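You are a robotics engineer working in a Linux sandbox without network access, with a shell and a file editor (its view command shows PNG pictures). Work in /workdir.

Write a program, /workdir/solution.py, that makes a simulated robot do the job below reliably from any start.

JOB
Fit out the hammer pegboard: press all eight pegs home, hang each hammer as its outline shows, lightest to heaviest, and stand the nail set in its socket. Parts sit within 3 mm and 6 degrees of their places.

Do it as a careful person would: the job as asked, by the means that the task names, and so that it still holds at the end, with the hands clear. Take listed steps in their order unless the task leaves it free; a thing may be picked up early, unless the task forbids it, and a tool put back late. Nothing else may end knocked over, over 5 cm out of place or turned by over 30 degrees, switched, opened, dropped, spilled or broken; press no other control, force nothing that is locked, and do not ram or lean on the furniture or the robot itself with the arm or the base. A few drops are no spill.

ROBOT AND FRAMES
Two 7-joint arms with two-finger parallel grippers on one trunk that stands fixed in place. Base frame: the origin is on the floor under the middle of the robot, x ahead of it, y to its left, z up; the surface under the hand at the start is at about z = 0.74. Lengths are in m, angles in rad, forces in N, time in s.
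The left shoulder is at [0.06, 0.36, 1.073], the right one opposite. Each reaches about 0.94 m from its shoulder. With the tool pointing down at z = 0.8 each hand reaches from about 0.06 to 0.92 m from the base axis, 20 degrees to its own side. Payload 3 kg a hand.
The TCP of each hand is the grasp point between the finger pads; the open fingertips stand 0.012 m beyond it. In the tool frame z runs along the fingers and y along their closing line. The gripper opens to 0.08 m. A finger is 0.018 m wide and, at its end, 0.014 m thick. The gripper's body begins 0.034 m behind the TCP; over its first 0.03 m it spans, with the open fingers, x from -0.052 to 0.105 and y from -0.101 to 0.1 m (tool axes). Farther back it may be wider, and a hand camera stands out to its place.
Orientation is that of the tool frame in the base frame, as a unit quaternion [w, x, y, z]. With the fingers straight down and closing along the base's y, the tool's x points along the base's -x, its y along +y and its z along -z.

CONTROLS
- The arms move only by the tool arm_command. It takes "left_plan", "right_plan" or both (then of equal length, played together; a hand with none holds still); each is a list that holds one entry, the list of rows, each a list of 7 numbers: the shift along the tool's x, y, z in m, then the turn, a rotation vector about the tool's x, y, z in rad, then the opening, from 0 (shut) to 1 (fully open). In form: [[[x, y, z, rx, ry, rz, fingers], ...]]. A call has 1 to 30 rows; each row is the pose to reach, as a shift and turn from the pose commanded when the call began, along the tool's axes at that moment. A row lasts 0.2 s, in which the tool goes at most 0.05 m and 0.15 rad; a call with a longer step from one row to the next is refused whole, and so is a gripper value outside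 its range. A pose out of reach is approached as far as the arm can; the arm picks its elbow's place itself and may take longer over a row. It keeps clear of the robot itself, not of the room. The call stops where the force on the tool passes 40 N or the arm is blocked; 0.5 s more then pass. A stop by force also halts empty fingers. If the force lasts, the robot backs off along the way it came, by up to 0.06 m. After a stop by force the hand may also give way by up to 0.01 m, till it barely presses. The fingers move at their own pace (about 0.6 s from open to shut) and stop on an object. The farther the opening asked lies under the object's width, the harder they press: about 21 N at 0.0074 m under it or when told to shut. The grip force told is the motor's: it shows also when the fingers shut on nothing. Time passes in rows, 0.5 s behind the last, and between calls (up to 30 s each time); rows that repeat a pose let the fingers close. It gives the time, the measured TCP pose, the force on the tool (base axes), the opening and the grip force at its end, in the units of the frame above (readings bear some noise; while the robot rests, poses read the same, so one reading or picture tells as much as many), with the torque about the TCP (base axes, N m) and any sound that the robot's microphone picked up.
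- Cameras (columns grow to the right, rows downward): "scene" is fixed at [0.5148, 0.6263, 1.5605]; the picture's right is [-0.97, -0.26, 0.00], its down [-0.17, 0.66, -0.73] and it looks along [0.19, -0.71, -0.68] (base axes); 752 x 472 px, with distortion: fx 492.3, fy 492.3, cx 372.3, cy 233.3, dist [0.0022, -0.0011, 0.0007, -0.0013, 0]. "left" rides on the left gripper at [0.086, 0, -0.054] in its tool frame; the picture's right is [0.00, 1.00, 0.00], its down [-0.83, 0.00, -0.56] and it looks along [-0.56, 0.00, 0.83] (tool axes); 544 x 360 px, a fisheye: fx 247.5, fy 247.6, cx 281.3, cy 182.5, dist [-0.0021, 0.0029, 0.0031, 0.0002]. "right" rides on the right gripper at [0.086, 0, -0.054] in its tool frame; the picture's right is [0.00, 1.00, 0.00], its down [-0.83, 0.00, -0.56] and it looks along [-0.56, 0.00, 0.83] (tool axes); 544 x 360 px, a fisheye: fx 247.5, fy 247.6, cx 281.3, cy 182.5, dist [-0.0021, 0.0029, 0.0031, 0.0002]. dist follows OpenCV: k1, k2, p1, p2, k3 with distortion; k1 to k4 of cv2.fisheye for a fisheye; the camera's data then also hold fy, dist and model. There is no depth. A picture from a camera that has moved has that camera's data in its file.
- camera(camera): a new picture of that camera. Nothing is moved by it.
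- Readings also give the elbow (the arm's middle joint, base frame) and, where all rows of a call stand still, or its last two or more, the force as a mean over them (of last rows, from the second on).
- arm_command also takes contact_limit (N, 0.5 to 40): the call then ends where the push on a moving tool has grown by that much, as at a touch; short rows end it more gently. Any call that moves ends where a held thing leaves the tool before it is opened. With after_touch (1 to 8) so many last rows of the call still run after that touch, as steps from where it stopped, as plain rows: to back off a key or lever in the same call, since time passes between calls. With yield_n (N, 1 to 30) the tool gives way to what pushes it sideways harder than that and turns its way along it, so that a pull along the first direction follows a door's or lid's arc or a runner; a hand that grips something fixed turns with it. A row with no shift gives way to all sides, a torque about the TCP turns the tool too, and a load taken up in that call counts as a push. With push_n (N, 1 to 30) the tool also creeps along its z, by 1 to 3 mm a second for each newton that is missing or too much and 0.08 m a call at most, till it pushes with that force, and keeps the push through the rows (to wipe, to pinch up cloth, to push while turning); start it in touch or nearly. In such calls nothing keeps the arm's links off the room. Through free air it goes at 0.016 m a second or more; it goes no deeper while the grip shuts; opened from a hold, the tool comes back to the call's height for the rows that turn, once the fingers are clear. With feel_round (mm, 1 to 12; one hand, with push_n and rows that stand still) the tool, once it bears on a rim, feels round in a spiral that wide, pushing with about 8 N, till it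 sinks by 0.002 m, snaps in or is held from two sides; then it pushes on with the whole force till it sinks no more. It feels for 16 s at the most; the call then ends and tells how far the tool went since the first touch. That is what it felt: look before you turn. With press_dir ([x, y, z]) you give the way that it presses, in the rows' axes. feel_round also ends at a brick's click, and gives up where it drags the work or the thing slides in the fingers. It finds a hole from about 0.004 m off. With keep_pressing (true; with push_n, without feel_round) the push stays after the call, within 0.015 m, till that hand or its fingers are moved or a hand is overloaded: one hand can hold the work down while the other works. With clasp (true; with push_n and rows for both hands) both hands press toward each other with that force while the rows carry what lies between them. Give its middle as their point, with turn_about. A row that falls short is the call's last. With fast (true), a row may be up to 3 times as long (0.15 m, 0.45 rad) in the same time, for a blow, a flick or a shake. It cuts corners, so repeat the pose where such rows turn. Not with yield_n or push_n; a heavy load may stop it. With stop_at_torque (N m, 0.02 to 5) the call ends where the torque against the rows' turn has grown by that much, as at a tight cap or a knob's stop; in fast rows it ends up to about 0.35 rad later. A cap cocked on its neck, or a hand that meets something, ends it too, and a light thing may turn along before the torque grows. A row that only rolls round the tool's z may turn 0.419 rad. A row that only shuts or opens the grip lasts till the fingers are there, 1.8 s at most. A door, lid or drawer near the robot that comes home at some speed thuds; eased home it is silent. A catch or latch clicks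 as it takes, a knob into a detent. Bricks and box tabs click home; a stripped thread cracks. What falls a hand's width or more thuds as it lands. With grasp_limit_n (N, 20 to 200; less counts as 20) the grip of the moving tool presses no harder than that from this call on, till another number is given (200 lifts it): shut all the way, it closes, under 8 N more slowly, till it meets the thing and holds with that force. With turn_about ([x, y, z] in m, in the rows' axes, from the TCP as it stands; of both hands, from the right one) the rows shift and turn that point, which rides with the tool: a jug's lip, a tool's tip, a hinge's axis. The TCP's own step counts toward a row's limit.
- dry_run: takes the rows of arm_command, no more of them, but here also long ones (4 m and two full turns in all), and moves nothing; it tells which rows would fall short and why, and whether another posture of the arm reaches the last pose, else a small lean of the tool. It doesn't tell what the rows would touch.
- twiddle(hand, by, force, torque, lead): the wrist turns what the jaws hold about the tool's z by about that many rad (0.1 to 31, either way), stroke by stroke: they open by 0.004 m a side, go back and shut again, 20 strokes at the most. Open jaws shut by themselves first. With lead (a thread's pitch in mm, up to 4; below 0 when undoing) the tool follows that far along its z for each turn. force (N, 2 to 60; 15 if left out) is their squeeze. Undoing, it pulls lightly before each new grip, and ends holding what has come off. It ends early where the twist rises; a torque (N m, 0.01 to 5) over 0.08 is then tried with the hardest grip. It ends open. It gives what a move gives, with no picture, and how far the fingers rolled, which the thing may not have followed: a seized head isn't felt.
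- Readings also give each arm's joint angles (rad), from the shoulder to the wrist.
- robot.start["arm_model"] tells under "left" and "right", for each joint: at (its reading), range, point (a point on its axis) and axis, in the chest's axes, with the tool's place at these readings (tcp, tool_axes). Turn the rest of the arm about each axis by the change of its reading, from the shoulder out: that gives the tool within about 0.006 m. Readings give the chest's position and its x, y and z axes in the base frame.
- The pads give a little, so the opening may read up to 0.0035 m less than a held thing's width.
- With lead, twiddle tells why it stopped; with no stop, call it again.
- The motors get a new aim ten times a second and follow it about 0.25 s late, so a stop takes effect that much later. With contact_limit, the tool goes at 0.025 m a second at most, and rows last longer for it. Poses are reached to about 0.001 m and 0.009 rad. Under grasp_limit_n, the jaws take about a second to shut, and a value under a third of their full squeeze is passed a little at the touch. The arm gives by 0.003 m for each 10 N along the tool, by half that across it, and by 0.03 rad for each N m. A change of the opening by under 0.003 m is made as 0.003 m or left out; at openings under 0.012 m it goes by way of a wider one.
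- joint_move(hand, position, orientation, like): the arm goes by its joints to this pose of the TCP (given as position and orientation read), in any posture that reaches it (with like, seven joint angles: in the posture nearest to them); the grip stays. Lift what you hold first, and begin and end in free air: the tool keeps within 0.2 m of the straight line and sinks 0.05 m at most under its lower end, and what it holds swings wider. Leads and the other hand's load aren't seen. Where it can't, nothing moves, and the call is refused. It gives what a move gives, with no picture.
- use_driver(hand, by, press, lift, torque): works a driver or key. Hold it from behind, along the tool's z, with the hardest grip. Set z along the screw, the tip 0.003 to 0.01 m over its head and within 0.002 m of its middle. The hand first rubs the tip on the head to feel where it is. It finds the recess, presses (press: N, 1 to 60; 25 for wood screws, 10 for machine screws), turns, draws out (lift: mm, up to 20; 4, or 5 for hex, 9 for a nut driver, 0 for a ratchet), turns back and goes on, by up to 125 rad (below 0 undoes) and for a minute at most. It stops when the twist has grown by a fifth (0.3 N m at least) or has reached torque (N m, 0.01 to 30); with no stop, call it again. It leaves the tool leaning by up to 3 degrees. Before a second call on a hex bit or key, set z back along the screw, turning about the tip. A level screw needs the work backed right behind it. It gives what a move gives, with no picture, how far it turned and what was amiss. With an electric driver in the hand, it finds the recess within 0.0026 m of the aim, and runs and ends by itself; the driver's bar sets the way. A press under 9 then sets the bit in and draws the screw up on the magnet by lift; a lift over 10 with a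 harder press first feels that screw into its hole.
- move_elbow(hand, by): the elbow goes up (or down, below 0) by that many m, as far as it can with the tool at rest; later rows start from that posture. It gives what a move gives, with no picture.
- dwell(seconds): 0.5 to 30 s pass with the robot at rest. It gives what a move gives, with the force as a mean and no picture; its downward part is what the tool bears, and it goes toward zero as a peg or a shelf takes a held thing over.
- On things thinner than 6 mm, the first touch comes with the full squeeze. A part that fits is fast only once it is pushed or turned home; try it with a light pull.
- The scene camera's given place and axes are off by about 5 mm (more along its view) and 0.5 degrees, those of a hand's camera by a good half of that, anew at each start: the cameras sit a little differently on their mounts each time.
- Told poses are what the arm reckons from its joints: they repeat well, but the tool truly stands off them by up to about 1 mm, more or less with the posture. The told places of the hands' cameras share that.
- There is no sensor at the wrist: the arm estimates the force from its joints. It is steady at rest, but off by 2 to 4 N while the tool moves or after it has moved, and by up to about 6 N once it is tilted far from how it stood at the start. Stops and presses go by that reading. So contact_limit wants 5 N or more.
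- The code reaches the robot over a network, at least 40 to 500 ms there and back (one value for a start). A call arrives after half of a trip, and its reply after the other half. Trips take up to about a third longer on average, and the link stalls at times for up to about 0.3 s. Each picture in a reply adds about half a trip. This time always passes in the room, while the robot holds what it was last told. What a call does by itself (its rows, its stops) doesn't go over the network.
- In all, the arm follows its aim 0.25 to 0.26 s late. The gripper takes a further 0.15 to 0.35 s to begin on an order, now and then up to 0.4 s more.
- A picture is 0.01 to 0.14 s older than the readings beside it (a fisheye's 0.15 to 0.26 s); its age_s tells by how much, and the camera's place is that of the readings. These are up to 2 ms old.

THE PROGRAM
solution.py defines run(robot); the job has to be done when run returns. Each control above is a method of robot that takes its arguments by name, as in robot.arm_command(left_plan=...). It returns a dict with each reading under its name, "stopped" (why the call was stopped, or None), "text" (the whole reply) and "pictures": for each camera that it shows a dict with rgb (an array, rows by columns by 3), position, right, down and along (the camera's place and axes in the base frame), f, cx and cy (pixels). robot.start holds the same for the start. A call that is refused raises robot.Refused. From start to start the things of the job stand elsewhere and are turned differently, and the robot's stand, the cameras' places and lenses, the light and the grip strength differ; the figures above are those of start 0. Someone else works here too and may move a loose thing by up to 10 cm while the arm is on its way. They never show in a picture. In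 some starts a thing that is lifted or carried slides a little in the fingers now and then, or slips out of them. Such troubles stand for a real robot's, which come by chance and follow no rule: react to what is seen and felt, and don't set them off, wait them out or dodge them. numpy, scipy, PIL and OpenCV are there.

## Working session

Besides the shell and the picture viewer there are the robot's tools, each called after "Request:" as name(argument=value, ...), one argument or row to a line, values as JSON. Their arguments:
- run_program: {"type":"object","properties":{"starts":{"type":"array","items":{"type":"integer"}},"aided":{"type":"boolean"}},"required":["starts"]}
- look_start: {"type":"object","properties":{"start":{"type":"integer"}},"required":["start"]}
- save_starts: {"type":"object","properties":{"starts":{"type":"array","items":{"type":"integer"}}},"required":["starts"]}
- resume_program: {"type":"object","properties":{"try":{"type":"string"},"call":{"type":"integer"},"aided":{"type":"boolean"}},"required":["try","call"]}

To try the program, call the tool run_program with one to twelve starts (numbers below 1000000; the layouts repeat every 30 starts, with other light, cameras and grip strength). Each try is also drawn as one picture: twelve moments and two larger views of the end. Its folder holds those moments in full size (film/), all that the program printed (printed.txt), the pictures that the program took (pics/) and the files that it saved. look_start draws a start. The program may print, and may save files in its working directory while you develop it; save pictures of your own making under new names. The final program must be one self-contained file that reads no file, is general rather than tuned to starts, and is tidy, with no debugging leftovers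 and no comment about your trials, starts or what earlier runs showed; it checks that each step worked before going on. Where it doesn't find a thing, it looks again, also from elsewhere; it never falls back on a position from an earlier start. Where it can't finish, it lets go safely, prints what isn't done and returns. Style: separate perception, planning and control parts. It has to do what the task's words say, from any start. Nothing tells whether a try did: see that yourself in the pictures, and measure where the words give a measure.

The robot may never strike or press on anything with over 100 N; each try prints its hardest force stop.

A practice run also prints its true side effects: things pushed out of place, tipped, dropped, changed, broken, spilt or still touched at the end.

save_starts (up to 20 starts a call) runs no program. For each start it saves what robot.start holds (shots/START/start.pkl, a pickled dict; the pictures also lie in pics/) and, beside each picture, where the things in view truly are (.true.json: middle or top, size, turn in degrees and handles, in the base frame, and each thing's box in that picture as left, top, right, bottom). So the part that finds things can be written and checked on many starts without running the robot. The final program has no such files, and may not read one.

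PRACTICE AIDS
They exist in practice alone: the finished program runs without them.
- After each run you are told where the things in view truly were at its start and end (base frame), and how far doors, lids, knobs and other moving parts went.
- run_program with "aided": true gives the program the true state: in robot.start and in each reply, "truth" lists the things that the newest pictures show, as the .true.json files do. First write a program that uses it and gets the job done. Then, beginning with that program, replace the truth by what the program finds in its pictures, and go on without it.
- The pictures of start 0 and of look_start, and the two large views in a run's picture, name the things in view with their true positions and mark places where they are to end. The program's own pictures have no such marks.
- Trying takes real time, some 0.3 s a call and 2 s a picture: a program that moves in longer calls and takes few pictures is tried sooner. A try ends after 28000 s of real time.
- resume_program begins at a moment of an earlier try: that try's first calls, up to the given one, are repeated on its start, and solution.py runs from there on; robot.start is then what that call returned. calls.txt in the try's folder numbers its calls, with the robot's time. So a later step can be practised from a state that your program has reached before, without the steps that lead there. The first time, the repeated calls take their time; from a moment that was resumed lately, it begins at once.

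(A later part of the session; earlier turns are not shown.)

```bash
cd /workdir && show(){ awk -v a=$2 -v b=$3 '/^  #/{n=substr($1,2)+0} n>=a&&n<=b' runs/$1*/printed.txt | cut -c1-190 | sed 's/  */ /g' | uniq; }; cat > dev/show.sh <<'E'
#!/bin/sh
awk -v a=$2 -v b=$3 '/^  #/{n=substr($1,2)+0} n>=a&&n<=b' /workdir/runs/$1/printed.txt | cut -c1-${4:-190} | sed "s/  */ /g; s/{'contact_limit': \([0-9.]*\)}/CL\1/; s/the force on the tool changed by as much as was asked/TOUCH/; s/ dq 0.0.//" | uniq
E
chmod +x dev/show.sh; dev/show.sh 014_start11 368 394 | head -50; echo; dev/show.sh 014_start2 132 186
```

```text
 #368 t=674 joint r [ 349.8 -500.3 1199.5] F[0.5, 0.0, 1.2] o43.7 
 #369 t=675 joint l [ 487.3 339.4 1074.6] F[-1.9, 0.0, 0.4] o43.7 
 #370 t=678 joint l [642.7 162. 933.5] F[-1.0, -0.1, 0.9] o43.7 
 #371 t=680 joint l [764. 21.8 823.6] F[-1.3, 0.3, 1.6] o43.7 
 #372 t=682 arm_c l [788.5 21.3 823.9] F[-0.9, 0.1, 0.1] o43.7 
seen ['wh 0.79/0.42', 're 0.00/0.00']
update white [ 0. -0.1 -3.2 1.5 -0. -0. ] err [-2.1 -0.2 3. ] truth [749. 15. 753.] yaw -81.0 tilt 89
gap 5.5
 #375 t=684 arm_c l [794.9 24.1 790.4] F[-0.9, 0.1, 1.3] o43.7 
 #376 t=689 arm_c l [804.2 25.3 756.6] F[-0.7, 0.2, 0.7] o43.7 CL9.0 
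 #377 t=691 arm_c l [804.1 25.4 756.4] F[-1.1, 0.4, 0.9] o20.2 
 #378 t=692 arm_c l [796.2 25.8 760.6] F[0.0, 1.2, -5.0] o20.2 
 #379 t=694 arm_c l [754. 27. 771.] F[-0.9, 0.3, -4.7] o20.2 
 #380 t=696 arm_c l [753.9 26.7 835.4] F[-1.1, -0.7, -6.5] o20.2 
 #381 t=697 joint l [ 666.9 -114.9 836.5] F[-1.0, -0.4, -4.8] o20.2 
fit_held white s=0.48 v=0.20 moved [ 3.3 0.1 26.5 0.3 6.9 0.5] err [23.9 0.3 -2.9] truth [ 611. -117. 842.] yaw -90.0 tilt 97 (2.0s)
 #384 t=702 arm_c l [ 639.3 -115.4 798.9] F[0.4, 0.4, -5.1] o20.2 
 #385 t=706 arm_c l [ 639. -114.6 776.2] F[-0.4, 0.5, -4.4] o20.2 CL9.0 
 #386 t=708 arm_c l [ 639.8 -115.2 776.6] F[-0.9, 0.7, 0.6] o43.2 
 #387 t=710 arm_c l [ 613.5 -114.8 841.5] F[-0.1, 0.3, 0.1] o43.2 
plan_fetch right white cost 0.75 (0.3s)
 #388 t=712 arm_c r [ 349.9 -500.2 1199.6] F[-0.4, -0.9, -0.3] o43.7 
 #389 t=714 joint l [525.4 90.3 960.9] F[-0.1, -0.8, 0.6] o43.2 
 #390 t=715 joint l [ 448.6 269.4 1065.6] F[-1.8, -1.4, 0.9] o43.2 
 #391 t=717 joint l [ 349.7 500.7 1200.2] F[-0.8, -0.5, 1.4] o43.2 
 #392 t=719 joint r [ 453.4 -355.9 1064.6] F[0.8, 0.0, -1.7] o43.7 
 #393 t=720 joint r [ 544.9 -227.3 944.3] F[0.9, -1.2, 1.4] o43.7 
 #394 t=722 joint r [ 624.5 -114.7 839.8] F[0.1, -0.1, 1.8] o43.7 
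seen ['wh 0.51/0.89', 're 0.00/0.00']
update white [ 3.3 1.4 -0.5 -1. -4. 0.5] err [26.1 1.4 -1.7] truth [ 582. -119. 766.] yaw -89.0 tilt 84
gap -3.3
16 oz cross peen hammer: things lie otherwise than they did
plan_fetch None (0.4s)
plan_relay None (43.0s)
16 oz cross peen hammer: no grasp takes it home
plan_fetch None (0.5s)
plan_relay None (41.4s)
16 oz cross peen hammer: no grasp takes it home
plan_fetch None (0.4s)
plan_relay None (48.4s)
16 oz cross peen hammer: no grasp takes it home
plan_fetch None (0.6s)
plan_relay None (48.7s)
16 oz cross peen hammer: no grasp takes it home
plan_fetch None (0.4s)
plan_relay None (41.9s)
16 oz cross peen hammer: no grasp takes it home
plan_fetch None (0.5s)
plan_relay None (42.7s)
16 oz cross peen hammer: no grasp takes it home

 #132 t=287 joint l [ 756. -43.5 1001.6] F[0.7, -1.3, 2.0] o9.4 
 #133 t=288 arm_c l [ 813.5 -43.1 1001. ] F[-0.7, -1.8, 2.7] o9.4 
fit_held walnut s=0.81 v=0.82 moved [ 0.4 -0. -0.8 0.1 -0.2 -0. ] err [ 1.2 -1.5 0.9] truth [ 821. -42. 1000.] yaw 90.0 tilt 90 (0.0s)
fit_board s=0.80 v=0.21 [871. -15.9 741.1] yaw -0.20 (0.1s)
gap 11.9
 #136 t=292 arm_c l [ 822.1 -44.3 1002.5] F[-0.3, -2.3, 2.3] o9.4 
 #137 t=295 arm_c l [ 835.6 -44.3 1002. ] F[0.3, -2.8, 3.0] o9.4 CL9.0 TOUCH 
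 #138 t=297 arm_c l [ 840.6 -46.8 1001.6] F[-22.8, 2.3, 5.1] o9.4 {'push_n': 28} 
fit_held walnut s=0.77 v=0.77 moved [ 0. -0. 3.7 0.2 2.6 0. ] err [ 1.6 -2. 0.4] truth [ 845. -45. 1001.] yaw 92.0 tilt 90 (0.0s)
 #141 t=302 arm_c l [ 841.7 -46.8 1001.4] F[-0.3, -1.9, 3.0] o26.3 
 #142 t=305 arm_c l [ 773.4 -43.7 1002.3] F[0.4, -2.6, 3.6] o26.3 
 #143 t=306 arm_c l [ 763. -47.1 1001.4] F[-0.3, -0.2, 3.4] o26.3 
fit_board s=0.90 v=0.29 [870.7 -15.9 740.8] yaw -0.24 (0.2s)
fit_placed walnut s=1.00 v=1.00 off [-0.4 -0.1 4.5 0.4 -0.1 -0. ] err [-0.9 -0.6 0.5] truth [ 845. -44. 1001.] yaw 92.0 tilt 90 (0.0s)
peg 5 from the left: it doesn't sit right
 #146 t=311 arm_c l [ 763.2 -47.1 1001.1] F[-0.4, -0.7, 3.6] o0.0 
 #147 t=313 joint l [ 730. -43.3 1001.2] F[0.6, -1.7, 2.0] o0.0 
 #148 t=314 arm_c l [ 783.5 -43.7 1000.9] F[-1.2, -2.7, 2.6] o0.0 
 #149 t=319 arm_c l [ 796.6 -43.4 1001. ] F[-0.6, -3.3, 2.4] o0.0 CL9.0 TOUCH 
 #150 t=320 arm_c l [797. -45.1 999.3] F[-29.0, 5.2, 4.1] o0.0 {'push_n': 30} 
 #151 t=322 arm_c l [ 796.9 -41.3 1002.8] F[-0.3, -0.7, 3.1] o0.0 
 #152 t=323 arm_c l [ 782.5 -43.1 1000.7] F[0.8, -1.4, 3.5] o0.0 
 #153 t=326 arm_c l [ 729.1 -43.4 1000.7] F[0.6, -0.3, 2.3] o0.0 
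 #154 t=328 arm_c l [ 728.6 -43.6 1000.5] F[0.5, -1.1, 2.7] o52.2 
fit_board s=0.91 v=0.34 [871.2 -16.2 741.2] yaw -0.28 (0.1s)
fit_placed walnut s=0.97 v=1.00 off [ 0.1 -0. 2.2 0.1 0.1 0. ] err [ 0.9 -0.9 1.2] truth [ 846. -44. 1001.] yaw 90.0 tilt 90 (0.0s)
plan_fetch left walnut cost 0.43 (1.0s)
 #157 t=333 arm_c l [ 728.6 -43.6 1000.5] F[0.5, -1.1, 2.5] o26.3 
 #158 t=335 joint l [720.4 -42.4 956.5] F[1.2, -0.1, 2.2] o26.3 
 #159 t=337 joint l [712.9 -39.9 913. ] F[1.4, 2.6, 0.8] o26.3 
 #160 t=339 joint l [705.6 -38.7 870.3] F[-2.6, -0.2, -0.2] o26.3 
seen ['wa 0.86/1.00', 'ye 0.86/0.89', 'gr 0.65/0.88', 'bl 0.65/0.46', 'wh 0.91/1.00', 're 0.89/0.21']
update walnut [ 0.5 -0.7 0. 0. 0. -0. ] err [ 0.1 -0.3 -0. ] truth [706. -39. 782.] yaw -90.0 tilt 0
update black [ 0. 5.8 -7.9 -1.6 -0. 0. ] err [ -2.1 -20.5 7. ] truth [682. 272. 752.] yaw -79.0 tilt 90
gap 13.0
 #163 t=343 arm_c l [706.5 -39.1 830.3] F[-1.5, 0.4, 0.3] o26.3 
 #164 t=348 arm_c l [706.5 -39.3 789.9] F[-2.5, 1.7, -0.5] o26.3 CL9.0 
 #165 t=351 arm_c l [706.6 -39.3 790. ] F[-2.5, 1.9, -0.3] o9.4 
 #166 t=354 arm_c l [706. -39.2 874.6] F[-0.4, -0.1, -0.8] o9.4 
 #167 t=356 joint l [725. -59.2 924.4] F[0.0, -0.4, -0.6] o9.4 
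 #168 t=358 joint l [741.2 -77.3 968.8] F[-1.1, 0.8, 1.9] o9.4 
 #169 t=360 joint l [ 755.3 -92.1 1007.5] F[0.3, -0.8, 3.1] o9.4 
 #170 t=362 arm_c l [ 813.2 -92.1 1007.5] F[0.3, -1.3, 1.9] o9.4 
fit_held walnut s=0.92 v=0.82 moved [ 0.3 -0. -1. 0. -0.5 -0. ] err [ 1.4 -1.2 1.1] truth [ 821. -91. 1006.] yaw 99.0 tilt 90 (0.0s)
fit_board s=0.90 v=0.17 [869.8 -15.3 740.7] yaw 0.22 (0.1s)
gap 11.9
 #173 t=365 arm_c l [ 821.1 -92.8 1007.8] F[-0.9, -1.9, 2.7] o9.4 
 #174 t=367 arm_c l [ 826.4 -93.3 1007.2] F[-0.3, -0.4, 2.0] o9.4 CL9.0 TOUCH 
 #175 t=385 arm_c l [ 829.5 -93.9 1006.5] F[-6.2, -5.5, 7.2] o9.4 {'push_n': 12, 'feel_round': 4} 
 #176 t=387 arm_c l [ 832.5 -95.7 1006.5] F[-30.3, -0.2, 10.8] o9.4 {'push_n': 28} 
fit_held walnut s=0.62 v=0.74 moved [ 0.6 0. 6.9 0.1 1.4 -0. ] err [-0.3 -3.5 0.5] truth [ 835. -93. 1006.] yaw -79.0 tilt 91 (2.1s)
peg 6 from the left: it didn't go into its hole
 #179 t=392 arm_c l [ 831.6 -86.5 1005.5] F[-2.4, -1.3, 2.8] o9.4 
 #180 t=394 arm_c l [ 822. -93. 1008.1] F[1.1, -1.9, 2.3] o9.4 
 #181 t=395 arm_c l [ 814.2 -92. 1007.7] F[-1.2, -1.8, 3.1] o9.4 
 #182 t=398 arm_c l [ 756.7 -92.6 1007.6] F[1.6, -1.6, 3.2] o9.4 
 #183 t=399 joint l [ 761.9 -91.5 1006.9] F[1.3, 0.2, 2.8] o9.4 
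 #184 t=401 arm_c l [ 819.3 -91.2 1007.7] F[-0.2, -1.6, 2.7] o9.4 
fit_held walnut s=0.77 v=0.77 moved [-0.3 -0. -1.5 0.1 6.3 -0. ] err [ 2.1 -2.2 0.6] truth [ 821. -89. 1007.] yaw -83.0 tilt 90 (0.0s)
fit_board s=0.91 v=0.16 [870.6 -15.4 740.8] yaw 0.00 (0.1s)
gap 10.8
```

```bash
cd /workdir; ls; ls runs | tail -20; wc -l src/*; cat src/a_geometry.py src/b_models.py
```

```text
__pycache__
dev
pics
runs
shots
solution.py
src
start0
view
008_start10
008_start11
008_start12
008_start13
008_start2
008_start4
008_start5
008_start6
008_start7
008_start8
008_start9
009_start23
010_start13
011_start3
012_start3
013_start3
014_start0
014_start1
014_start11
014_start2
   78 src/a_geometry.py
  212 src/b_models.py
  354 src/c_perception.py
  270 src/d_planning.py
  208 src/e_passages.py
  128 src/f_control.py
  356 src/g_job.py
 1606 total
"""Fits out the hammer pegboard: presses the pegs home, hangs the hammers and stands the nail set.

The file has six parts: geometry, models, perception, planning, control and the job.
A pose is a 4 x 4 matrix. Tables of shapes are in mm, all else is in m, rad and N.
"""
from dataclasses import dataclass, replace
from heapq import merge
from itertools import islice, product, repeat

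import cv2
import numpy as np
from scipy.spatial.transform import Rotation

MM = 0.001


class Setback(Exception):
    """A step did not work; the job may look again and retry."""


class Slip(Setback):
    """A part has left the fingers."""


# ======================================================================================
# Geometry
# ======================================================================================

def shift(x=0.0, y=0.0, z=0.0):
    pose = np.eye(4)
    pose[:3, 3] = x, y, z
    return pose


def turn(x=0.0, y=0.0, z=0.0):
    pose = np.eye(4)
    pose[:3, :3] = cv2.Rodrigues(np.array([x, y, z], float))[0]
    return pose


def step(six):
    """The pose made of a shift and a rotation vector."""
    return shift(*six[:3]) @ turn(*six[3:])


def step_between(start, end):
    """The shift and rotation vector that lead from one pose to another, in the axes of the first."""
    change = inv(start) @ end
    return np.r_[change[:3, 3], Rotation.from_matrix(change[:3, :3]).as_rotvec()]


def line(start, end, count):
    """Evenly spaced poses after start, up to end."""
    whole = step_between(start, end)
    return [start @ step(whole * (k + 1) / count) for k in range(count)]


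def placed(pose, points):
    """Points given in a frame, in the axes that its pose (or each of many poses) is given in."""
    points = np.asarray(points, float)
    if pose.ndim == 2:
        return points @ pose[:3, :3].T + pose[:3, 3]
    return points @ pose[:, :3, :3].transpose(0, 2, 1) + pose[:, None, :3, 3]


def norm(vectors):
    return np.linalg.norm(vectors, axis=-1)


def distance(pose, other):
    return norm(pose[:3, 3] - other[:3, 3])


def is_upright(pose):
    return pose[2, 2] > 0.9


inv = np.linalg.inv


# ======================================================================================
# Models
#
# The board's frame stands on the table under the board's face, in line with the middle
# of the peg rack: x into the board, y to the left, z up. A part's frame is at its top
# (head, knob or cap) with z pointing out of that top; a hanging hammer has the board's axes.
# ======================================================================================

class Shape:
    """A union of convex pieces, each spanning two neighbouring rings of a painted section."""

    def __init__(self, *sections):
        self.sections = sections
        self.pieces = [np.vstack(rings[k:k + 2]) for _, rings in sections for k in range(len(rings) - 1)]
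        self.paints = [paint for paint, rings in sections for _ in range(len(rings) - 1)]
        self.points = np.vstack(self.pieces)


def oval(squareness):
    """A unit ring: a circle at squareness 2, more and more a square above that."""
    angle = np.linspace(0, 2 * np.pi, 16, endpoint=False)
    circle = np.c_[np.cos(angle), np.sin(angle)]
    return np.sign(circle) * np.abs(circle) ** (2 / squareness)


def rod(stations, flatten=1.0, squareness=2):
    """Rings along -z from (distance from the top, radius)."""
    ring = oval(squareness)
    return np.array([np.c_[ring * [flatten * radius, radius], np.full(len(ring), -depth)]
                     for depth, radius in stations]) * MM


def head(stations):
    """Rings along y from (y, top, bottom, half thickness, squareness)."""
    rings = []
    for y, top, bottom, half, squareness in stations:
        across, up = oval(squareness).T
        rings.append(np.c_[across * half, np.full(len(up), y), (up * (bottom - top) - top - bottom) / 2])
    return np.array(rings) * MM


def block(*stations):
    """Oblong rings along z from (z, x from, x to, y from, y to)."""
    return np.array([[(x0, y0, z), (x1, y0, z), (x1, y1, z), (x0, y1, z)] for z, x0, x1, y0, y1 in stations]) * MM


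def skin(rings, spacing):
    """Points over the sides of a section, about a spacing apart."""
    patches = []
    for near, far in zip(rings, rings[1:]):
        for ring in np.linspace(near, far, 2 + int(norm(far - near).max() / spacing)):
            patches += [np.linspace(a, b, 1 + int(norm(b - a) / spacing), endpoint=False)
                        for a, b in zip(ring, np.roll(ring, 1, axis=0))]
    points = np.vstack(patches)
    return points[np.unique(np.round(points / (spacing / 2)), axis=0, return_index=True)[1]]


@dataclass(eq=False)
class Kind:
    """What is known of a part before it is seen."""
    name: str
    shape: Shape
    badge: str            # the paint that gives it away
    length: float
    width: float          # between the pads
    rest_height: float    # of its axis, lying on a top
    balance: float        # distance of the centre of mass from the top
    home: np.ndarray = None    # in the board's frame

    def __post_init__(self):
        self.skin = np.vstack([skin(rings, 6 * MM) for _, rings in self.shape.sections])


def hammer_kind(name, colour, y, balance, head_stations, handle):
    shape = Shape(("steel", head(head_stations)), ("ash", rod(handle[:3], 0.8, 2.5)),
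                  (colour, rod(handle[2:], 0.8, 2.5)))
    half = max(station[3] for station in head_stations) * MM
    return Kind(name, shape, colour, handle[-1][0] * MM, 2 * handle[1][1] * MM, half, balance * MM,
                shift(-COLLAR - half - 2 * MM, y * MM, 290 * MM))


COLLAR = 3 * MM
HAMMERS = [
    hammer_kind("4 oz tack hammer", "yellow", 199.3, 55,
                [(42.6, 5.2, 13, 4, 3), (24, 1.9, 16.8, 7.4, 3), (10, 0.7, 18.3, 8.8, 3), (-8, 0, 18, 9, 3),
                 (-35.1, 1.9, 15.5, 6.8, 3)],
                [(17, 8.3), (73, 7.2), (112.5, 8.6), (140, 9), (175, 9.2), (221, 10.6), (225, 9)]),
    hammer_kind("8 oz curved claw hammer", "green", 86.2, 60,
                [(47.8, 1.7, 23.4, 11, 2), (36.5, 1.4, 23.7, 11.2, 2), (25, 4.7, 19.5, 7.5, 2),
                 (13.5, 3.6, 20.5, 8.5, 2), (13.3, 3, 36.5, 10.5, 4), (10, 0.1, 36.5, 11, 5),
                 (-8.5, 0.1, 36.5, 11, 5), (-14.7, 2.8, 36.5, 10.5, 4), (-14.9, 2.8, 20.8, 10, 4),
                 (-20, 5.4, 21, 10, 4), (-24.7, 8.2, 24, 10, 4), (-32.8, 16, 30.1, 10, 4),
                 (-38.8, 25.4, 37.4, 9.5, 4), (-43.7, 35.7, 44.4, 9, 4), (-47.3, 48, 49.4, 8, 4)],
                [(35, 11), (79, 9.6), (125, 11.5), (160, 12), (200, 12.4), (245, 14.4), (250, 12)]),
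    hammer_kind("12 oz straight claw hammer", "black", -53.9, 60,
                [(59.7, 1.8, 27, 12.6, 2), (37, 1.3, 27.3, 13, 2), (24.9, 6, 24.5, 9.3, 2), (14.8, 2.2, 27.1, 12, 2),
                 (14.6, 0.1, 37.9, 11.5, 5), (-12, 0.1, 37.9, 11.5, 5), (-14.7, 1.7, 37.9, 11.5, 5),
                 (-14.9, 1.8, 18.2, 11, 4), (-26.5, 4.4, 17.6, 11, 4), (-38.2, 8.8, 19.1, 11, 4),
                 (-54.3, 18.4, 23.7, 10.5, 4), (-63.1, 25.3, 26.5, 9, 4)],
                [(36, 11.3), (85, 10), (129, 11.9), (165, 12.4), (208, 12.8), (253, 14.5), (258, 12.3)]),
    hammer_kind("16 oz cross peen hammer", "white", -177.7, 52,
                [(33, 6.7, 28, 11, 3), (30.3, 2.9, 32.3, 14.7, 3), (22.7, 0.9, 33.2, 16, 3.5),
                 (-14.1, 0.1, 33.3, 16, 4), (-25.5, 5.6, 32.8, 14.5, 3.5), (-33.5, 12, 31.4, 12, 3),
                 (-37.2, 16.7, 27.6, 8, 3)],
                [(32, 11), (74, 9.5), (120, 11.6), (155, 12.2), (192, 12.4), (235, 14.3), (240, 12.2)]),
]
PEG = Kind("peg", Shape(("walnut", rod([(0, 6), (3, 9), (10, 9)])), ("walnut", rod([(9, 5), (56, 5)])),
                        ("walnut", rod([(55, 9), (58, 9)])), ("walnut", rod([(57, 5.5), (69, 5.5), (72, 3.5)]))),
           "walnut", 72 * MM, 10 * MM, 9 * MM, 32 * MM)
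SEATED_PEG = Shape(*PEG.shape.sections[:3])
PEG_STANDS_OUT = 58 * MM
NAIL_SET = Kind("nail set", Shape(("red", rod([(0, 5.5), (22, 5.5)], squareness=12)),
                                  ("steel", rod([(21, 4), (75, 4), (104, 1.1)]))),
                "red", 104 * MM, 11 * MM, 5 * MM, 40 * MM, shift(-30 * MM, -244.4 * MM, 190 * MM))

SHOWN_AT_HOME = {PEG: SEATED_PEG, NAIL_SET: Shape(NAIL_SET.shape.sections[0], ("steel", rod([(21, 4), (52, 4)])))}

# Each paint as the logarithm of its colour over the table's: brightness, red-green, yellow-blue.
TINTS = {"yellow": (0.04, 0.04, 0.86), "green": (-0.27, -0.57, -0.26), "black": (-0.62, -0.12, -0.3),
         "white": (0.58, -0.12, -0.26), "ash": (0.09, 0.08, 0.19), "steel": (-0.5, -0.05, -0.19),
         "red": (-0.31, 0.67, 0.25), "walnut": (-0.55, 0.16, 0.08)}

HOLES = np.array([(0, 221, 267.8), (0, 178.9, 267.9), (0, 110.6, 265.9), (0, 63.6, 261.7), (0, -28.9, 261),
                  (0, -77.9, 267.3), (0, -154.1, 251.6), (0, -200.1, 251.4)]) * MM
PEG_HOMES = [shift(*hole) @ turn(y=-np.pi / 2) @ shift(z=PEG_STANDS_OUT) for hole in HOLES]
RACK_PLACES = [shift((-248 + 42 * row) * MM, side * MM, 78 * MM) for side in (24, -24) for row in range(4)]
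SOCKET = block((77, -44.5, 0, -261, -227.6), (134.5, -44.5, 0, -261, -227.6))
SOCKET_TOP = SOCKET[..., 2].max()

# What shows on the board's face: the painted outlines, the holes and the socket.
BOARD = Shape(*[("outline", placed(kind.home, rings) * [0, 1, 1])
                for kind in HAMMERS for _, rings in kind.shape.sections],
              *[("hole", hole + rod([(0, 5.9)] * 2)[..., ::-1]) for hole in HOLES], ("socket", SOCKET))

TABLE_HEIGHT = 0.74
TABLE = block((-60, -355, 22, -1100, 395), (0, -355, 22, -1100, 395))
RACK = block((0, -266, 0, -40, 40), (20, -266, 0, -40, 40))
RACK_TOP = RACK[..., 2].max()
CRADLE_RISE = 11 * MM
FURNITURE = {
    "table": TABLE, "rack": RACK, "socket": SOCKET,
    "rack's foot": block((0, -266, -104, -55, 55), (4, -266, -104, -55, 55)),
    "wall": block((-700, 20, 200, -1500, 1500), (1200, 20, 200, -1500, 1500)),
    "board": block((0, 0, 22, -277, 265), (345, 0, 22, -277, 265)),
    "cradle": block((0, -214, -157, -381, -358), (18, -214, -157, -381, -358)),
    "other work": block((0, -310, 0, -1100, -470), (35, -310, 0, -1100, -470)),
    "other tools": block((0, -330, 0, -1100, -640), (150, -330, 0, -1100, -640)),
    "poster": block((0, -80, 22, -1100, -495), (330, -80, 22, -1100, -495)),
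}
TOPS = ("table", "rack", "rack's foot", "cradle")
ROBOT_STAND = block((0, -400, 200, -550, 550), (750, -400, 200, -550, 550))
ARM_BASE = block((-340, -90, 90, -90, 90), (90, -90, 90, -90, 90))

# The dark finger pads of the open hand as its camera sees them, in the tool's frame.
PAD_RIM = np.array([(8, 49.9, 10.7), (8, 38.6, 10.5), (-1, 38, 9.4), (-6, 39.1, 8.1), (-10, 40.6, -4.2),
                    (-10, 49.3, -4.1), (8, 49.6, -4.6)]) * MM
PADS = Shape(*[("pad", [PAD_RIM * [1, side, 1]] * 2) for side in (1, -1)])

CAMERA_PLACE, CAMERA_ALONG = np.array([(0.086, 0, -0.054), (-0.56, 0, 0.83)])
FULL_OPENING = 0.08
PALM_DEPTH = 34 * MM
FINGER = block((12, -9, 9, 0, 13), (-5, -9, 9, 0, 15), (-22, -10.5, 10.5, 0, 26), (-34, -10.5, 10.5, 0, 26))
HAND_BODY = [block((-34, 0, 0, -80, 80), (-34, -21, 21, -101, 101), (-60, -26, 26, -103, 103),
                   (-100, -32, 32, -95, 95), (-135, -42, 42, -90, 90)),
             block((-47, -52, -22, -32, 32), (-85, -52, -22, -32, 32)),
             block((-47, 88, 100, -18, 18), (-68, 72, 114, -18, 18), (-90, 30, 100, -18, 18))]
PALM_EDGE = Shape(*[("hand", block((-34, -21, 21, y, y + 26), (-50, -24, 24, y, y + 26)))
                    for y in range(-104, 104, 26)])


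def fingers(points, opening):
    """Points of one finger, for both fingers at an opening."""
    return [(points + [0, opening / 2, 0]) * [1, side, 1] for side in (1, -1)]


FINGER_SKIN = skin(FINGER, 6 * MM)
BODY_SKIN = np.vstack([skin(rings, 11 * MM) for rings in HAND_BODY])


def hand_points(opening):
    return np.vstack([BODY_SKIN] + fingers(FINGER_SKIN, opening))


@dataclass(eq=False)
class Part:
    kind: Kind
    pose: np.ndarray = None    # in the base frame; None while it is held or lost
    home: np.ndarray = None    # in the board's frame, once it has been put there
    done: bool = False         # seen to sit there as it should

    @property
    def shape(self):
        """As much of it as shows."""
        return self.kind.shape if self.home is None else SHOWN_AT_HOME.get(self.kind, self.kind.shape)

    def lose(self):
        self.pose, self.home, self.done = None, None, False


@dataclass
class Scene:
    board: np.ndarray
    parts: list

    def standing(self, without=()):
        return [part for part in self.parts if part.pose is not None and part not in without]

    def free_rack_places(self):
        places = [self.board @ place for place in RACK_PLACES]
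        return [place for place in places if all(distance(place, part.pose) > 0.015 for part in self.standing())]
```

```bash
cd /workdir; cat src/c_perception.py
```

```text
# ======================================================================================
# Perception
# ======================================================================================

# From red, green and blue to brightness, red against green, and yellow against blue.
OPPONENT = np.array([[1 / 3, 1 / 3, 1 / 3], [1.5, -1.5, 0], [0.6, 0.6, -1.2]], np.float32)


def told_camera_pose(picture):
    pose = shift(*picture["position"])
    axes = np.array([picture["right"], picture["down"], picture["along"]]).T
    pose[:3, :3] = Rotation.from_matrix(axes).as_matrix()
    return pose


def sample(image, pixels):
    grid = np.asarray(pixels, np.float32).reshape(-1, pixels.shape[-2], 2)
    values = cv2.remap(image, grid, None, cv2.INTER_LINEAR)
    return values.reshape(pixels.shape[:-1] + image.shape[2:])


class View:
    """A picture with its lens, its pose, and a mask of where nothing known is in the way."""

    def __init__(self, picture, pose):
        self.pose = pose
        self.rgb = np.asarray(picture["rgb"], np.float32)
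        self.colour = cv2.GaussianBlur(self.rgb, (0, 0), 0.6) @ OPPONENT.T
        self.focus = np.array([picture["f"], picture.get("fy", picture["f"])])
        self.centre = np.array([picture["cx"], picture["cy"]])
        self.dist = np.r_[picture.get("dist", []), np.zeros(5)]
        self.fisheye = picture.get("model") == "fisheye"
        rows, columns = np.indices(self.rgb.shape[:2])
        self.free = np.zeros(rows.shape, np.uint8)
        self.fingers = self.free.copy()
        self.free[2:-2, 2:-2] = 1
        if self.fisheye:
            self.free[np.hypot(columns - self.centre[0], rows - self.centre[1]) > 1.06 * self.focus[0]] = 0

    def lens(self, points):
        """Pixels of points given in the camera's axes."""
        flat, depth, k = points[..., :2], points[..., 2:], self.dist
        if self.fisheye:
            radius = norm(flat)[..., None] + 1e-12
            angle = np.minimum(np.arctan2(radius, depth), 1.6)
            a2 = angle ** 2
            bent = flat / radius * angle * (1 + a2 * (k[0] + a2 * (k[1] + a2 * (k[2] + a2 * k[3]))))
        else:
            flat = np.clip(flat / np.maximum(depth, 1e-6), -2, 2)
            r2 = (flat ** 2).sum(-1, keepdims=True)
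            skew = np.array([k[3], k[2]])
            bent = flat * (1 + r2 * (k[0] + r2 * (k[1] + r2 * k[4])) + 2 * (flat @ skew)[..., None]) + r2 * skew
        return bent * self.focus + self.centre

    def pixels(self, points):
        return self.lens(placed(inv(self.pose), points))

    def cover(self, shape, pose, margin=0):
        """A mask of the pixels that a shape covers."""
        mask = np.zeros_like(self.free)
        for piece in shape.pieces:
            hull = cv2.convexHull(np.int32(self.pixels(placed(pose, piece)) * 16))
            cv2.fillConvexPoly(mask, hull, 1, shift=4)
        return cv2.dilate(mask, np.ones((2 * margin + 1,) * 2, np.uint8))

    def screened(self, parts):
        """A mask of what the hand, the thing in it and these parts hide."""
        mask = self.fingers.copy()
        for part in parts:
            mask |= self.cover(part.shape, part.pose, 3)
        return mask

    def range_to(self, shape, pose):
        return norm(placed(pose, shape.points.mean(0)) - self.pose[:3, 3])


def silhouette(view, shape, pose):
    """Points along a shape's outline in a view: in its own frame, as pixels, their outward normals, their paints."""
    to_camera = inv(view.pose) @ pose
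    fine = np.zeros(np.multiply(view.free.shape, 2), np.uint8)
    starts, ends, paints = [], [], []
    for piece, paint in zip(shape.pieces, shape.paints):
        pixels = view.lens(placed(to_camera, piece))
        hull = cv2.convexHull(np.float32(pixels), returnPoints=False)[:, 0]
        cv2.fillConvexPoly(fine, np.int32(pixels[hull] * 32), 1, shift=4)
        starts.append(piece[hull])
        ends.append(piece[np.roll(hull, -1)])
        paints += [paint] * len(hull)
    starts, ends = np.vstack(starts), np.vstack(ends)
    spans = view.lens(placed(to_camera, ends)) - view.lens(placed(to_camera, starts))
    lengths = norm(spans) + 1e-9
    total = np.cumsum(lengths)
    marks = np.arange(1e-3, total[-1], max(2.0, total[-1] / 4000))
    edge = np.searchsorted(total, marks)
    points = ends[edge] + (starts - ends)[edge] * ((total[edge] - marks) / lengths[edge])[:, None]
    pixels = view.lens(placed(to_camera, points))
    normals = spans[edge][:, ::-1] * [1, -1] / lengths[edge, None]
    keep = sample(fine, 2 * (pixels + 1.2 * normals)) == 0
    return points[keep], pixels[keep], normals[keep], np.array(paints)[edge[keep]]


class Trace:
    """The edges that a view shows near the outline of a shape."""

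    def __init__(self, view, shape, covered, pose, reach):
        self.view = view
        points, pixels, normals, paints = silhouette(view, shape, pose)
        free = np.uint8(view.free > covered)
        self.outline_size = len(points)
        self.points, self.normals, self.paints = points[:0], normals[:0], paints[:0]
        self.found, self.strength = pixels[:0], np.zeros(0)
        seen = (sample(free, pixels + 2 * normals) & sample(free, pixels - 2 * normals)) > 0
        if seen.any():
            self.points, self.normals, self.paints = points[seen], normals[seen], paints[seen]
            self._seek(pixels[seen], reach, free)

    def _seek(self, pixels, reach, free):
        """Along each normal, takes the sharp change of colour that has the shape's own paint on its inner side."""
        offsets = np.arange(-reach - 2.5, reach + 2.51, 0.5)
        probes = pixels[:, None] + offsets[:, None] * self.normals[:, None]
        aside = (self.normals[:, ::-1] * [1, -1])[:, None]
        profile = np.mean([sample(self.view.colour, probes + k * aside) for k in (-1, 0, 1)], axis=0)
        level = profile[..., 0].mean(1)[:, None] + 15
        change = norm(profile[:, 4:] - profile[:, :-4]) / level
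        own = sample(self.view.colour, pixels - 2.5 * self.normals)
        for paint in set(self.paints):
            own[self.paints == paint] = np.median(own[self.paints == paint], axis=0)
        unlike = norm((profile - own[:, None]) * [0.5, 1, 1]) / level
        inner, outer = unlike[:, :-10], unlike[:, 10:]
        before, middle, after = change[:, 2:-4], change[:, 3:-3], change[:, 4:-2]
        offsets = offsets[5:-5]
        merit = (np.sqrt(middle) * (middle >= before) * (middle >= after) * sample(free, probes[:, 5:-5])
                 * (outer + 0.05) / (outer + inner + 0.1) * np.exp(-(offsets / reach) ** 2))
        at = np.arange(len(pixels)), merit.argmax(1)
        between = 0.25 * (after - before)[at] / np.maximum((2 * middle - before - after)[at], 1e-6)
        self.found = pixels + (offsets[at[1]] + np.clip(between, -0.25, 0.25))[:, None] * self.normals
        self.strength = np.clip(middle[at] / 0.12, 0, 1) ** 2 * (merit[at] > 0)

    def misfit(self, pose):
        return ((self.view.pixels(placed(pose, self.points)) - self.found) * self.normals).sum(1)


SEEN, SURE = 0.5, 0.72    # the support with which a fit is believed, and with which no better one is sought


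@dataclass
class Fit:
    pose: np.ndarray
    support: float    # share of the visible outline that lies on an edge
    visible: float    # share of the outline that could be seen


def fit_shape(sights, guess, slack, reach, pivot=np.eye(4)):
    """Moves a rigid thing onto its edges; a sight is a view, a shape of the thing, and a mask of what hides that.

    slack tells how far the guess may be off, as a shift and turn in the frame pivot (given in the thing's own).
    """
    slack = np.array(slack, float)
    loose = np.flatnonzero(slack)
    amounts = np.zeros(len(loose))

    def pose_at(values):
        six = np.zeros(6)
        six[loose] = values * slack[loose]
        return guess @ pivot @ step(six) @ inv(pivot)

    def misfits(values):
        return np.concatenate([trace.misfit(pose_at(values)) for trace in traces])

    for span in np.round(np.r_[np.geomspace(reach, 2.5, 2 + int(reach) // 3), 2.5] * 2) / 2:
        traces = [Trace(*sight, pose_at(amounts), span) for sight in sights]
        if sum(len(trace.points) for trace in traces) < 12:
            return Fit(guess, 0.0, 0.0)
        strength = np.concatenate([trace.strength for trace in traces])
        errors = misfits(amounts)
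        slopes = np.array([misfits(amounts + 0.01 * unit) - errors for unit in np.eye(len(loose))]).T / 0.01
        change = np.zeros(len(loose))
        for tolerance in np.geomspace(span, 0.28 * span, 6):
            weights = strength / (1 + ((errors + slopes @ change) / tolerance) ** 2) ** 2 / (2 * tolerance) ** 2
            weighted = slopes.T * weights
            change = -np.linalg.solve(weighted @ slopes + np.eye(len(loose)), weighted @ errors + amounts)
        amounts += change
    support = np.mean(strength * (np.abs(misfits(amounts)) < 1.2))
    return Fit(pose_at(amounts), float(support), len(strength) / sum(trace.outline_size for trace in traces))


def hand_view(picture, tool, mount, opening):
    """A hand camera's view; its mask leaves out the palm, and its fingers are noted apart."""
    view = View(picture, tool @ mount)
    view.free &= 1 - view.cover(PALM_EDGE, tool, 3)
    view.fingers = view.cover(Shape(*[("hand", rings) for rings in fingers(FINGER, opening)]), tool, 2)
    return view


def calibrate_mount(picture, told_mount):
    """Where a hand's camera sits on its tool, from the pads of the open hand if they show."""
    fit = fit_shape([(View(picture, np.eye(4)), PADS, 0)], inv(told_mount), [3 * MM] * 3 + [0.004] * 3, 20, told_mount)
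    return inv(fit.pose) if fit.support > 0.6 else told_mount


def search_board(views):
    """A rough pose of the board: where the red of the pictures best fills its painted handles."""
    on = np.array([placed(kind.home, (0, 0, -depth)) * [0, 1, 1] for kind in HAMMERS
                   for depth in np.linspace(0.01, kind.length - 0.01, 7)])
    points = np.vstack([on, on[np.arange(len(on)) % 7 > 0] + [0, 0.03, 0], on[np.arange(len(on)) % 7 > 0] - [0, 0.03, 0],
                        on[::7] + [0, 0, 0.025]])
    weights = np.where(np.arange(len(points)) < len(on), 1.0, -len(on) / (len(points) - len(on)))
    reds = [cv2.GaussianBlur(np.clip(2.5 * np.log((view.rgb[..., 0] + 5) / (view.rgb[..., 1] + 5)) - 0.8, 0, 1)
                             * (view.free > view.fingers), (0, 0), 1.5) for view in views]

    def best(xs, ys, yaws):
        poses = np.array([shift(x, y, TABLE_HEIGHT) @ turn(z=yaw) for x in xs for y in ys for yaw in yaws])
        spots = placed(poses, points)
        return poses[np.argmax(sum(sample(red, view.pixels(spots)) @ weights for view, red in zip(views, reds)))]

    rough = best(np.arange(0.7, 1.1, 0.012), np.arange(-0.4, 0.4, 0.01), [-0.15, 0, 0.15])
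    near = np.linspace(-0.02, 0.02, 9)
    return best(rough[0, 3] + near, rough[1, 3] + near, np.linspace(-0.2, 0.2, 11))


def fit_board(views, scene, slack, reach):
    """Fits the board's face together with the pegs that are seated in it."""
    pegs = [part for part in scene.standing() if part.kind is PEG and part.done]
    others = scene.standing(pegs)
    sights = [(view, BOARD, view.screened(pegs + others)) for view in views]
    if pegs:
        row = Shape(*[(paint, placed(peg.home, rings)) for peg in pegs for paint, rings in SEATED_PEG.sections])
        sights += [(view, row, view.screened(others)) for view in views]
    return fit_shape(sights, scene.board, [slack, slack, slack, 0, 0, slack * 2], reach, shift(z=0.2))


LYING = turn(y=np.pi / 2)
TINT_AXES = np.array([[1 / 3, 1 / 3, 1 / 3], [1, -1, 0], [0.5, 0.5, -1]], np.float32)
TINT_SCALE = np.array([0.35, 0.08, 0.15], np.float32)


def tints(view, board):
    """The view's colours measured against the table's own, or None if it shows too little of the table."""
    logs = np.log(cv2.GaussianBlur(view.rgb, (0, 0), 0.8) + 5) @ TINT_AXES.T
    pixels = view.pixels(placed(board, np.mgrid[-0.34:-0.02:0.01, -0.45:0.38:0.01, 0:1].reshape(3, -1).T))[None]
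    seen = sample(np.uint8(view.free > view.fingers), pixels)[0] > 0
    return logs - np.median(sample(logs, pixels)[0][seen], axis=0) if seen.sum() > 200 else None


def likeness(tint, paint):
    wanted = np.float32(TINTS[paint]) / TINT_SCALE
    return np.clip(1.15 - 1.3 * norm(tint / TINT_SCALE - wanted) / norm(wanted), 0, 1).astype(np.float32)


def search_lying(view, board, kind, height, covered):
    """Rough poses of a part that lies on a top of that height: where its paints show and their surround doesn't."""
    tint = tints(view, board)
    if tint is None:
        return []
    cell, corner = 3 * MM, np.array([-0.42, -0.64])
    grid = np.mgrid[0:148, 0:350].transpose(1, 2, 0) * cell + corner
    pixels = view.pixels(placed(board, np.dstack([grid, np.full(grid.shape[:2], height + kind.rest_height)])))
    free = sample(np.uint8(view.free > covered), pixels)
    maps = {paint: sample(likeness(tint, paint), pixels) * free for paint in set(kind.shape.paints)}

    probes = []
    for paint, rings in kind.shape.sections:
        middles = np.vstack([np.linspace(a, b, 1 + int(norm(b - a) / 0.012), endpoint=False)
                             for a, b in zip(rings.mean(1), rings.mean(1)[1:])])
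        if abs(middles[:, 1]).max() > 0.01:
            middles = middles[abs(middles[:, 1]) < 0.03]
        probes.append((paint, middles, 1.0 if paint == kind.badge else 0.4))
    badge = np.vstack([middles for paint, middles, _ in probes if paint == kind.badge])
    anchor = badge.mean(0)
    ends = np.array([badge[0] + [0, 0, 0.01], badge[-1] - [0, 0, 0.02]]).repeat(len(badge) // 3 + 1, axis=0)
    aside = [0, kind.width / 2 + 0.011, 0]
    probes = [probe for probe in probes if probe[0] != kind.badge] + [
        (kind.badge, badge, 1.0), (kind.badge, np.vstack([badge + aside, badge - aside, ends]), -1.0)]

    cells = np.argwhere(maps[kind.badge] > 0.35)
    cells = cells[np.argsort(-maps[kind.badge][tuple(cells.T)])][::1 + len(cells) // 700]
    if not len(cells):
        return []
    headings = np.array([turn(z=angle) @ LYING @ shift(*-anchor) for angle in np.radians(np.arange(0, 360, 3))])
    scores = sum(weight * sample(maps[paint], (cells[:, None, None] + placed(headings, points)[..., :2] / cell)
                                 .reshape(len(cells), -1, 2)[..., ::-1]).reshape(len(cells), len(headings), -1).mean(2)
                 for paint, points, weight in probes)
    poses = []
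    while len(poses) < 3 and scores.max() > 0.3:
        at, heading = np.unravel_index(scores.argmax(), scores.shape)
        poses.append(board @ shift(*(cells[at] * cell + corner), height + kind.rest_height) @ headings[heading])
        scores[np.ix_(norm(cells - cells[at]) * cell < kind.length / 3,
                      headings[:, :3, 2] @ headings[heading, :3, 2] > 0)] = 0
    return poses


def best_fit(sights, guesses, slack, reach, pivot=np.eye(4)):
    """The fit from the first guess that leaves no doubt, else the best from all."""
    best = Fit(guesses[0], 0.0, 0.0)
    for guess in guesses:
        fit = fit_shape(sights, guess, slack, reach, pivot)
        best = max(best, fit, key=lambda fit: fit.support * (fit.visible > 0.15))
        if best.support > SURE:
            break
    return best


def sights_of(views, scene, part, pose):
    """A part in the views, hidden by the hand and by the parts that are nearer."""
    return [(view, part.shape, view.screened([
        other for other in scene.standing([part])
        if view.range_to(other.shape, other.pose) < view.range_to(part.shape, pose)])) for view in views]


def fit_resting(views, scene, part, guess, reach):
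    """Fits a part that stands or lies on a top: flat on it if that will do, else propped up in any way."""
    sights, middle = sights_of(views, scene, part, guess), shift(z=-part.kind.length / 2)
    if is_upright(guess):
        return fit_shape(sights, guess, [0.005, 0.005, 0, 0, 0, 0], reach, middle)
    flat = fit_shape(sights, guess, [0, 0.01, 0.01, 0.06, 0, 0], reach, middle)
    if flat.support > SURE:
        return flat
    propped = fit_shape(sights, flat.pose, [0.008, 0.01, 0.01, 0.06, 0.08, 0.1 * (part.kind in HAMMERS)], reach, middle)
    return propped if propped.support > flat.support + 0.1 else flat


def search_resting(views, scene, part):
    """The best fit of a part that may be anywhere on the bench."""
    others = scene.standing([part])
    heights = (0, RACK_TOP, CRADLE_RISE) if part.kind is NAIL_SET else (0, RACK_TOP)
    guesses = scene.free_rack_places() if part.kind is PEG else []
    for view in views:
        covered = view.screened(other for other in others if other.kind is part.kind or other.home is not None)
        guesses += [guess for height in heights for guess in search_lying(view, scene.board, part.kind, height, covered)]
    fits = [fit_resting(views, scene, part, guess, 6) for guess in guesses]
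    return max(fits, key=lambda fit: fit.support * (fit.visible > 0.3), default=Fit(None, 0.0, 0.0))


def fit_held(view, tool, kind, grasp):
    """Fits a part between the pads, where it can have slid and pivoted."""
    slips = sorted(product((0, 5, -5, 10, -10, 17, -17, 25, -25), (0, 0.12, -0.12, 0.3, -0.3, 0.5, -0.5)),
                   key=lambda slip: abs(slip[0]) + 40 * abs(slip[1]))
    guesses = [tool @ turn(y=pivot) @ inv(grasp) @ shift(z=slide * MM) for slide, pivot in slips]
    covered = 0 if abs(grasp[2, 2]) > 0.9 else view.fingers
    slack = [0.0015, 0.0005, 0.004, 0.005, 0.12, 0.02 * (kind in HAMMERS)]
    return best_fit([(view, kind.shape, covered)], guesses, slack, 10, shift(*grasp[:3, 3]))


def fit_placed(view, scene, part, pose):
    """Fits a part that should be at home with this pose."""
    if part.kind is PEG:
        guesses, slack = [pose @ shift(z=out * MM) for out in (0, 4, 8)], [0.0005, 0.0005, 0.004, 0.01, 0.01, 0]
    elif part.kind is NAIL_SET:
        guesses, slack = [pose @ shift(z=out * MM) for out in (0, 6)], [0.001, 0.001, 0.004, 0.02, 0.02, 0.05]
    else:
        guesses, slack = [pose @ shift(x=-out * MM) for out in (0, 8, 18)], [0.004, 0.004, 0.004, 0.05, 0.03, 0.05]
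    return best_fit(sights_of([view], scene, part, pose), guesses, slack, 8)
```

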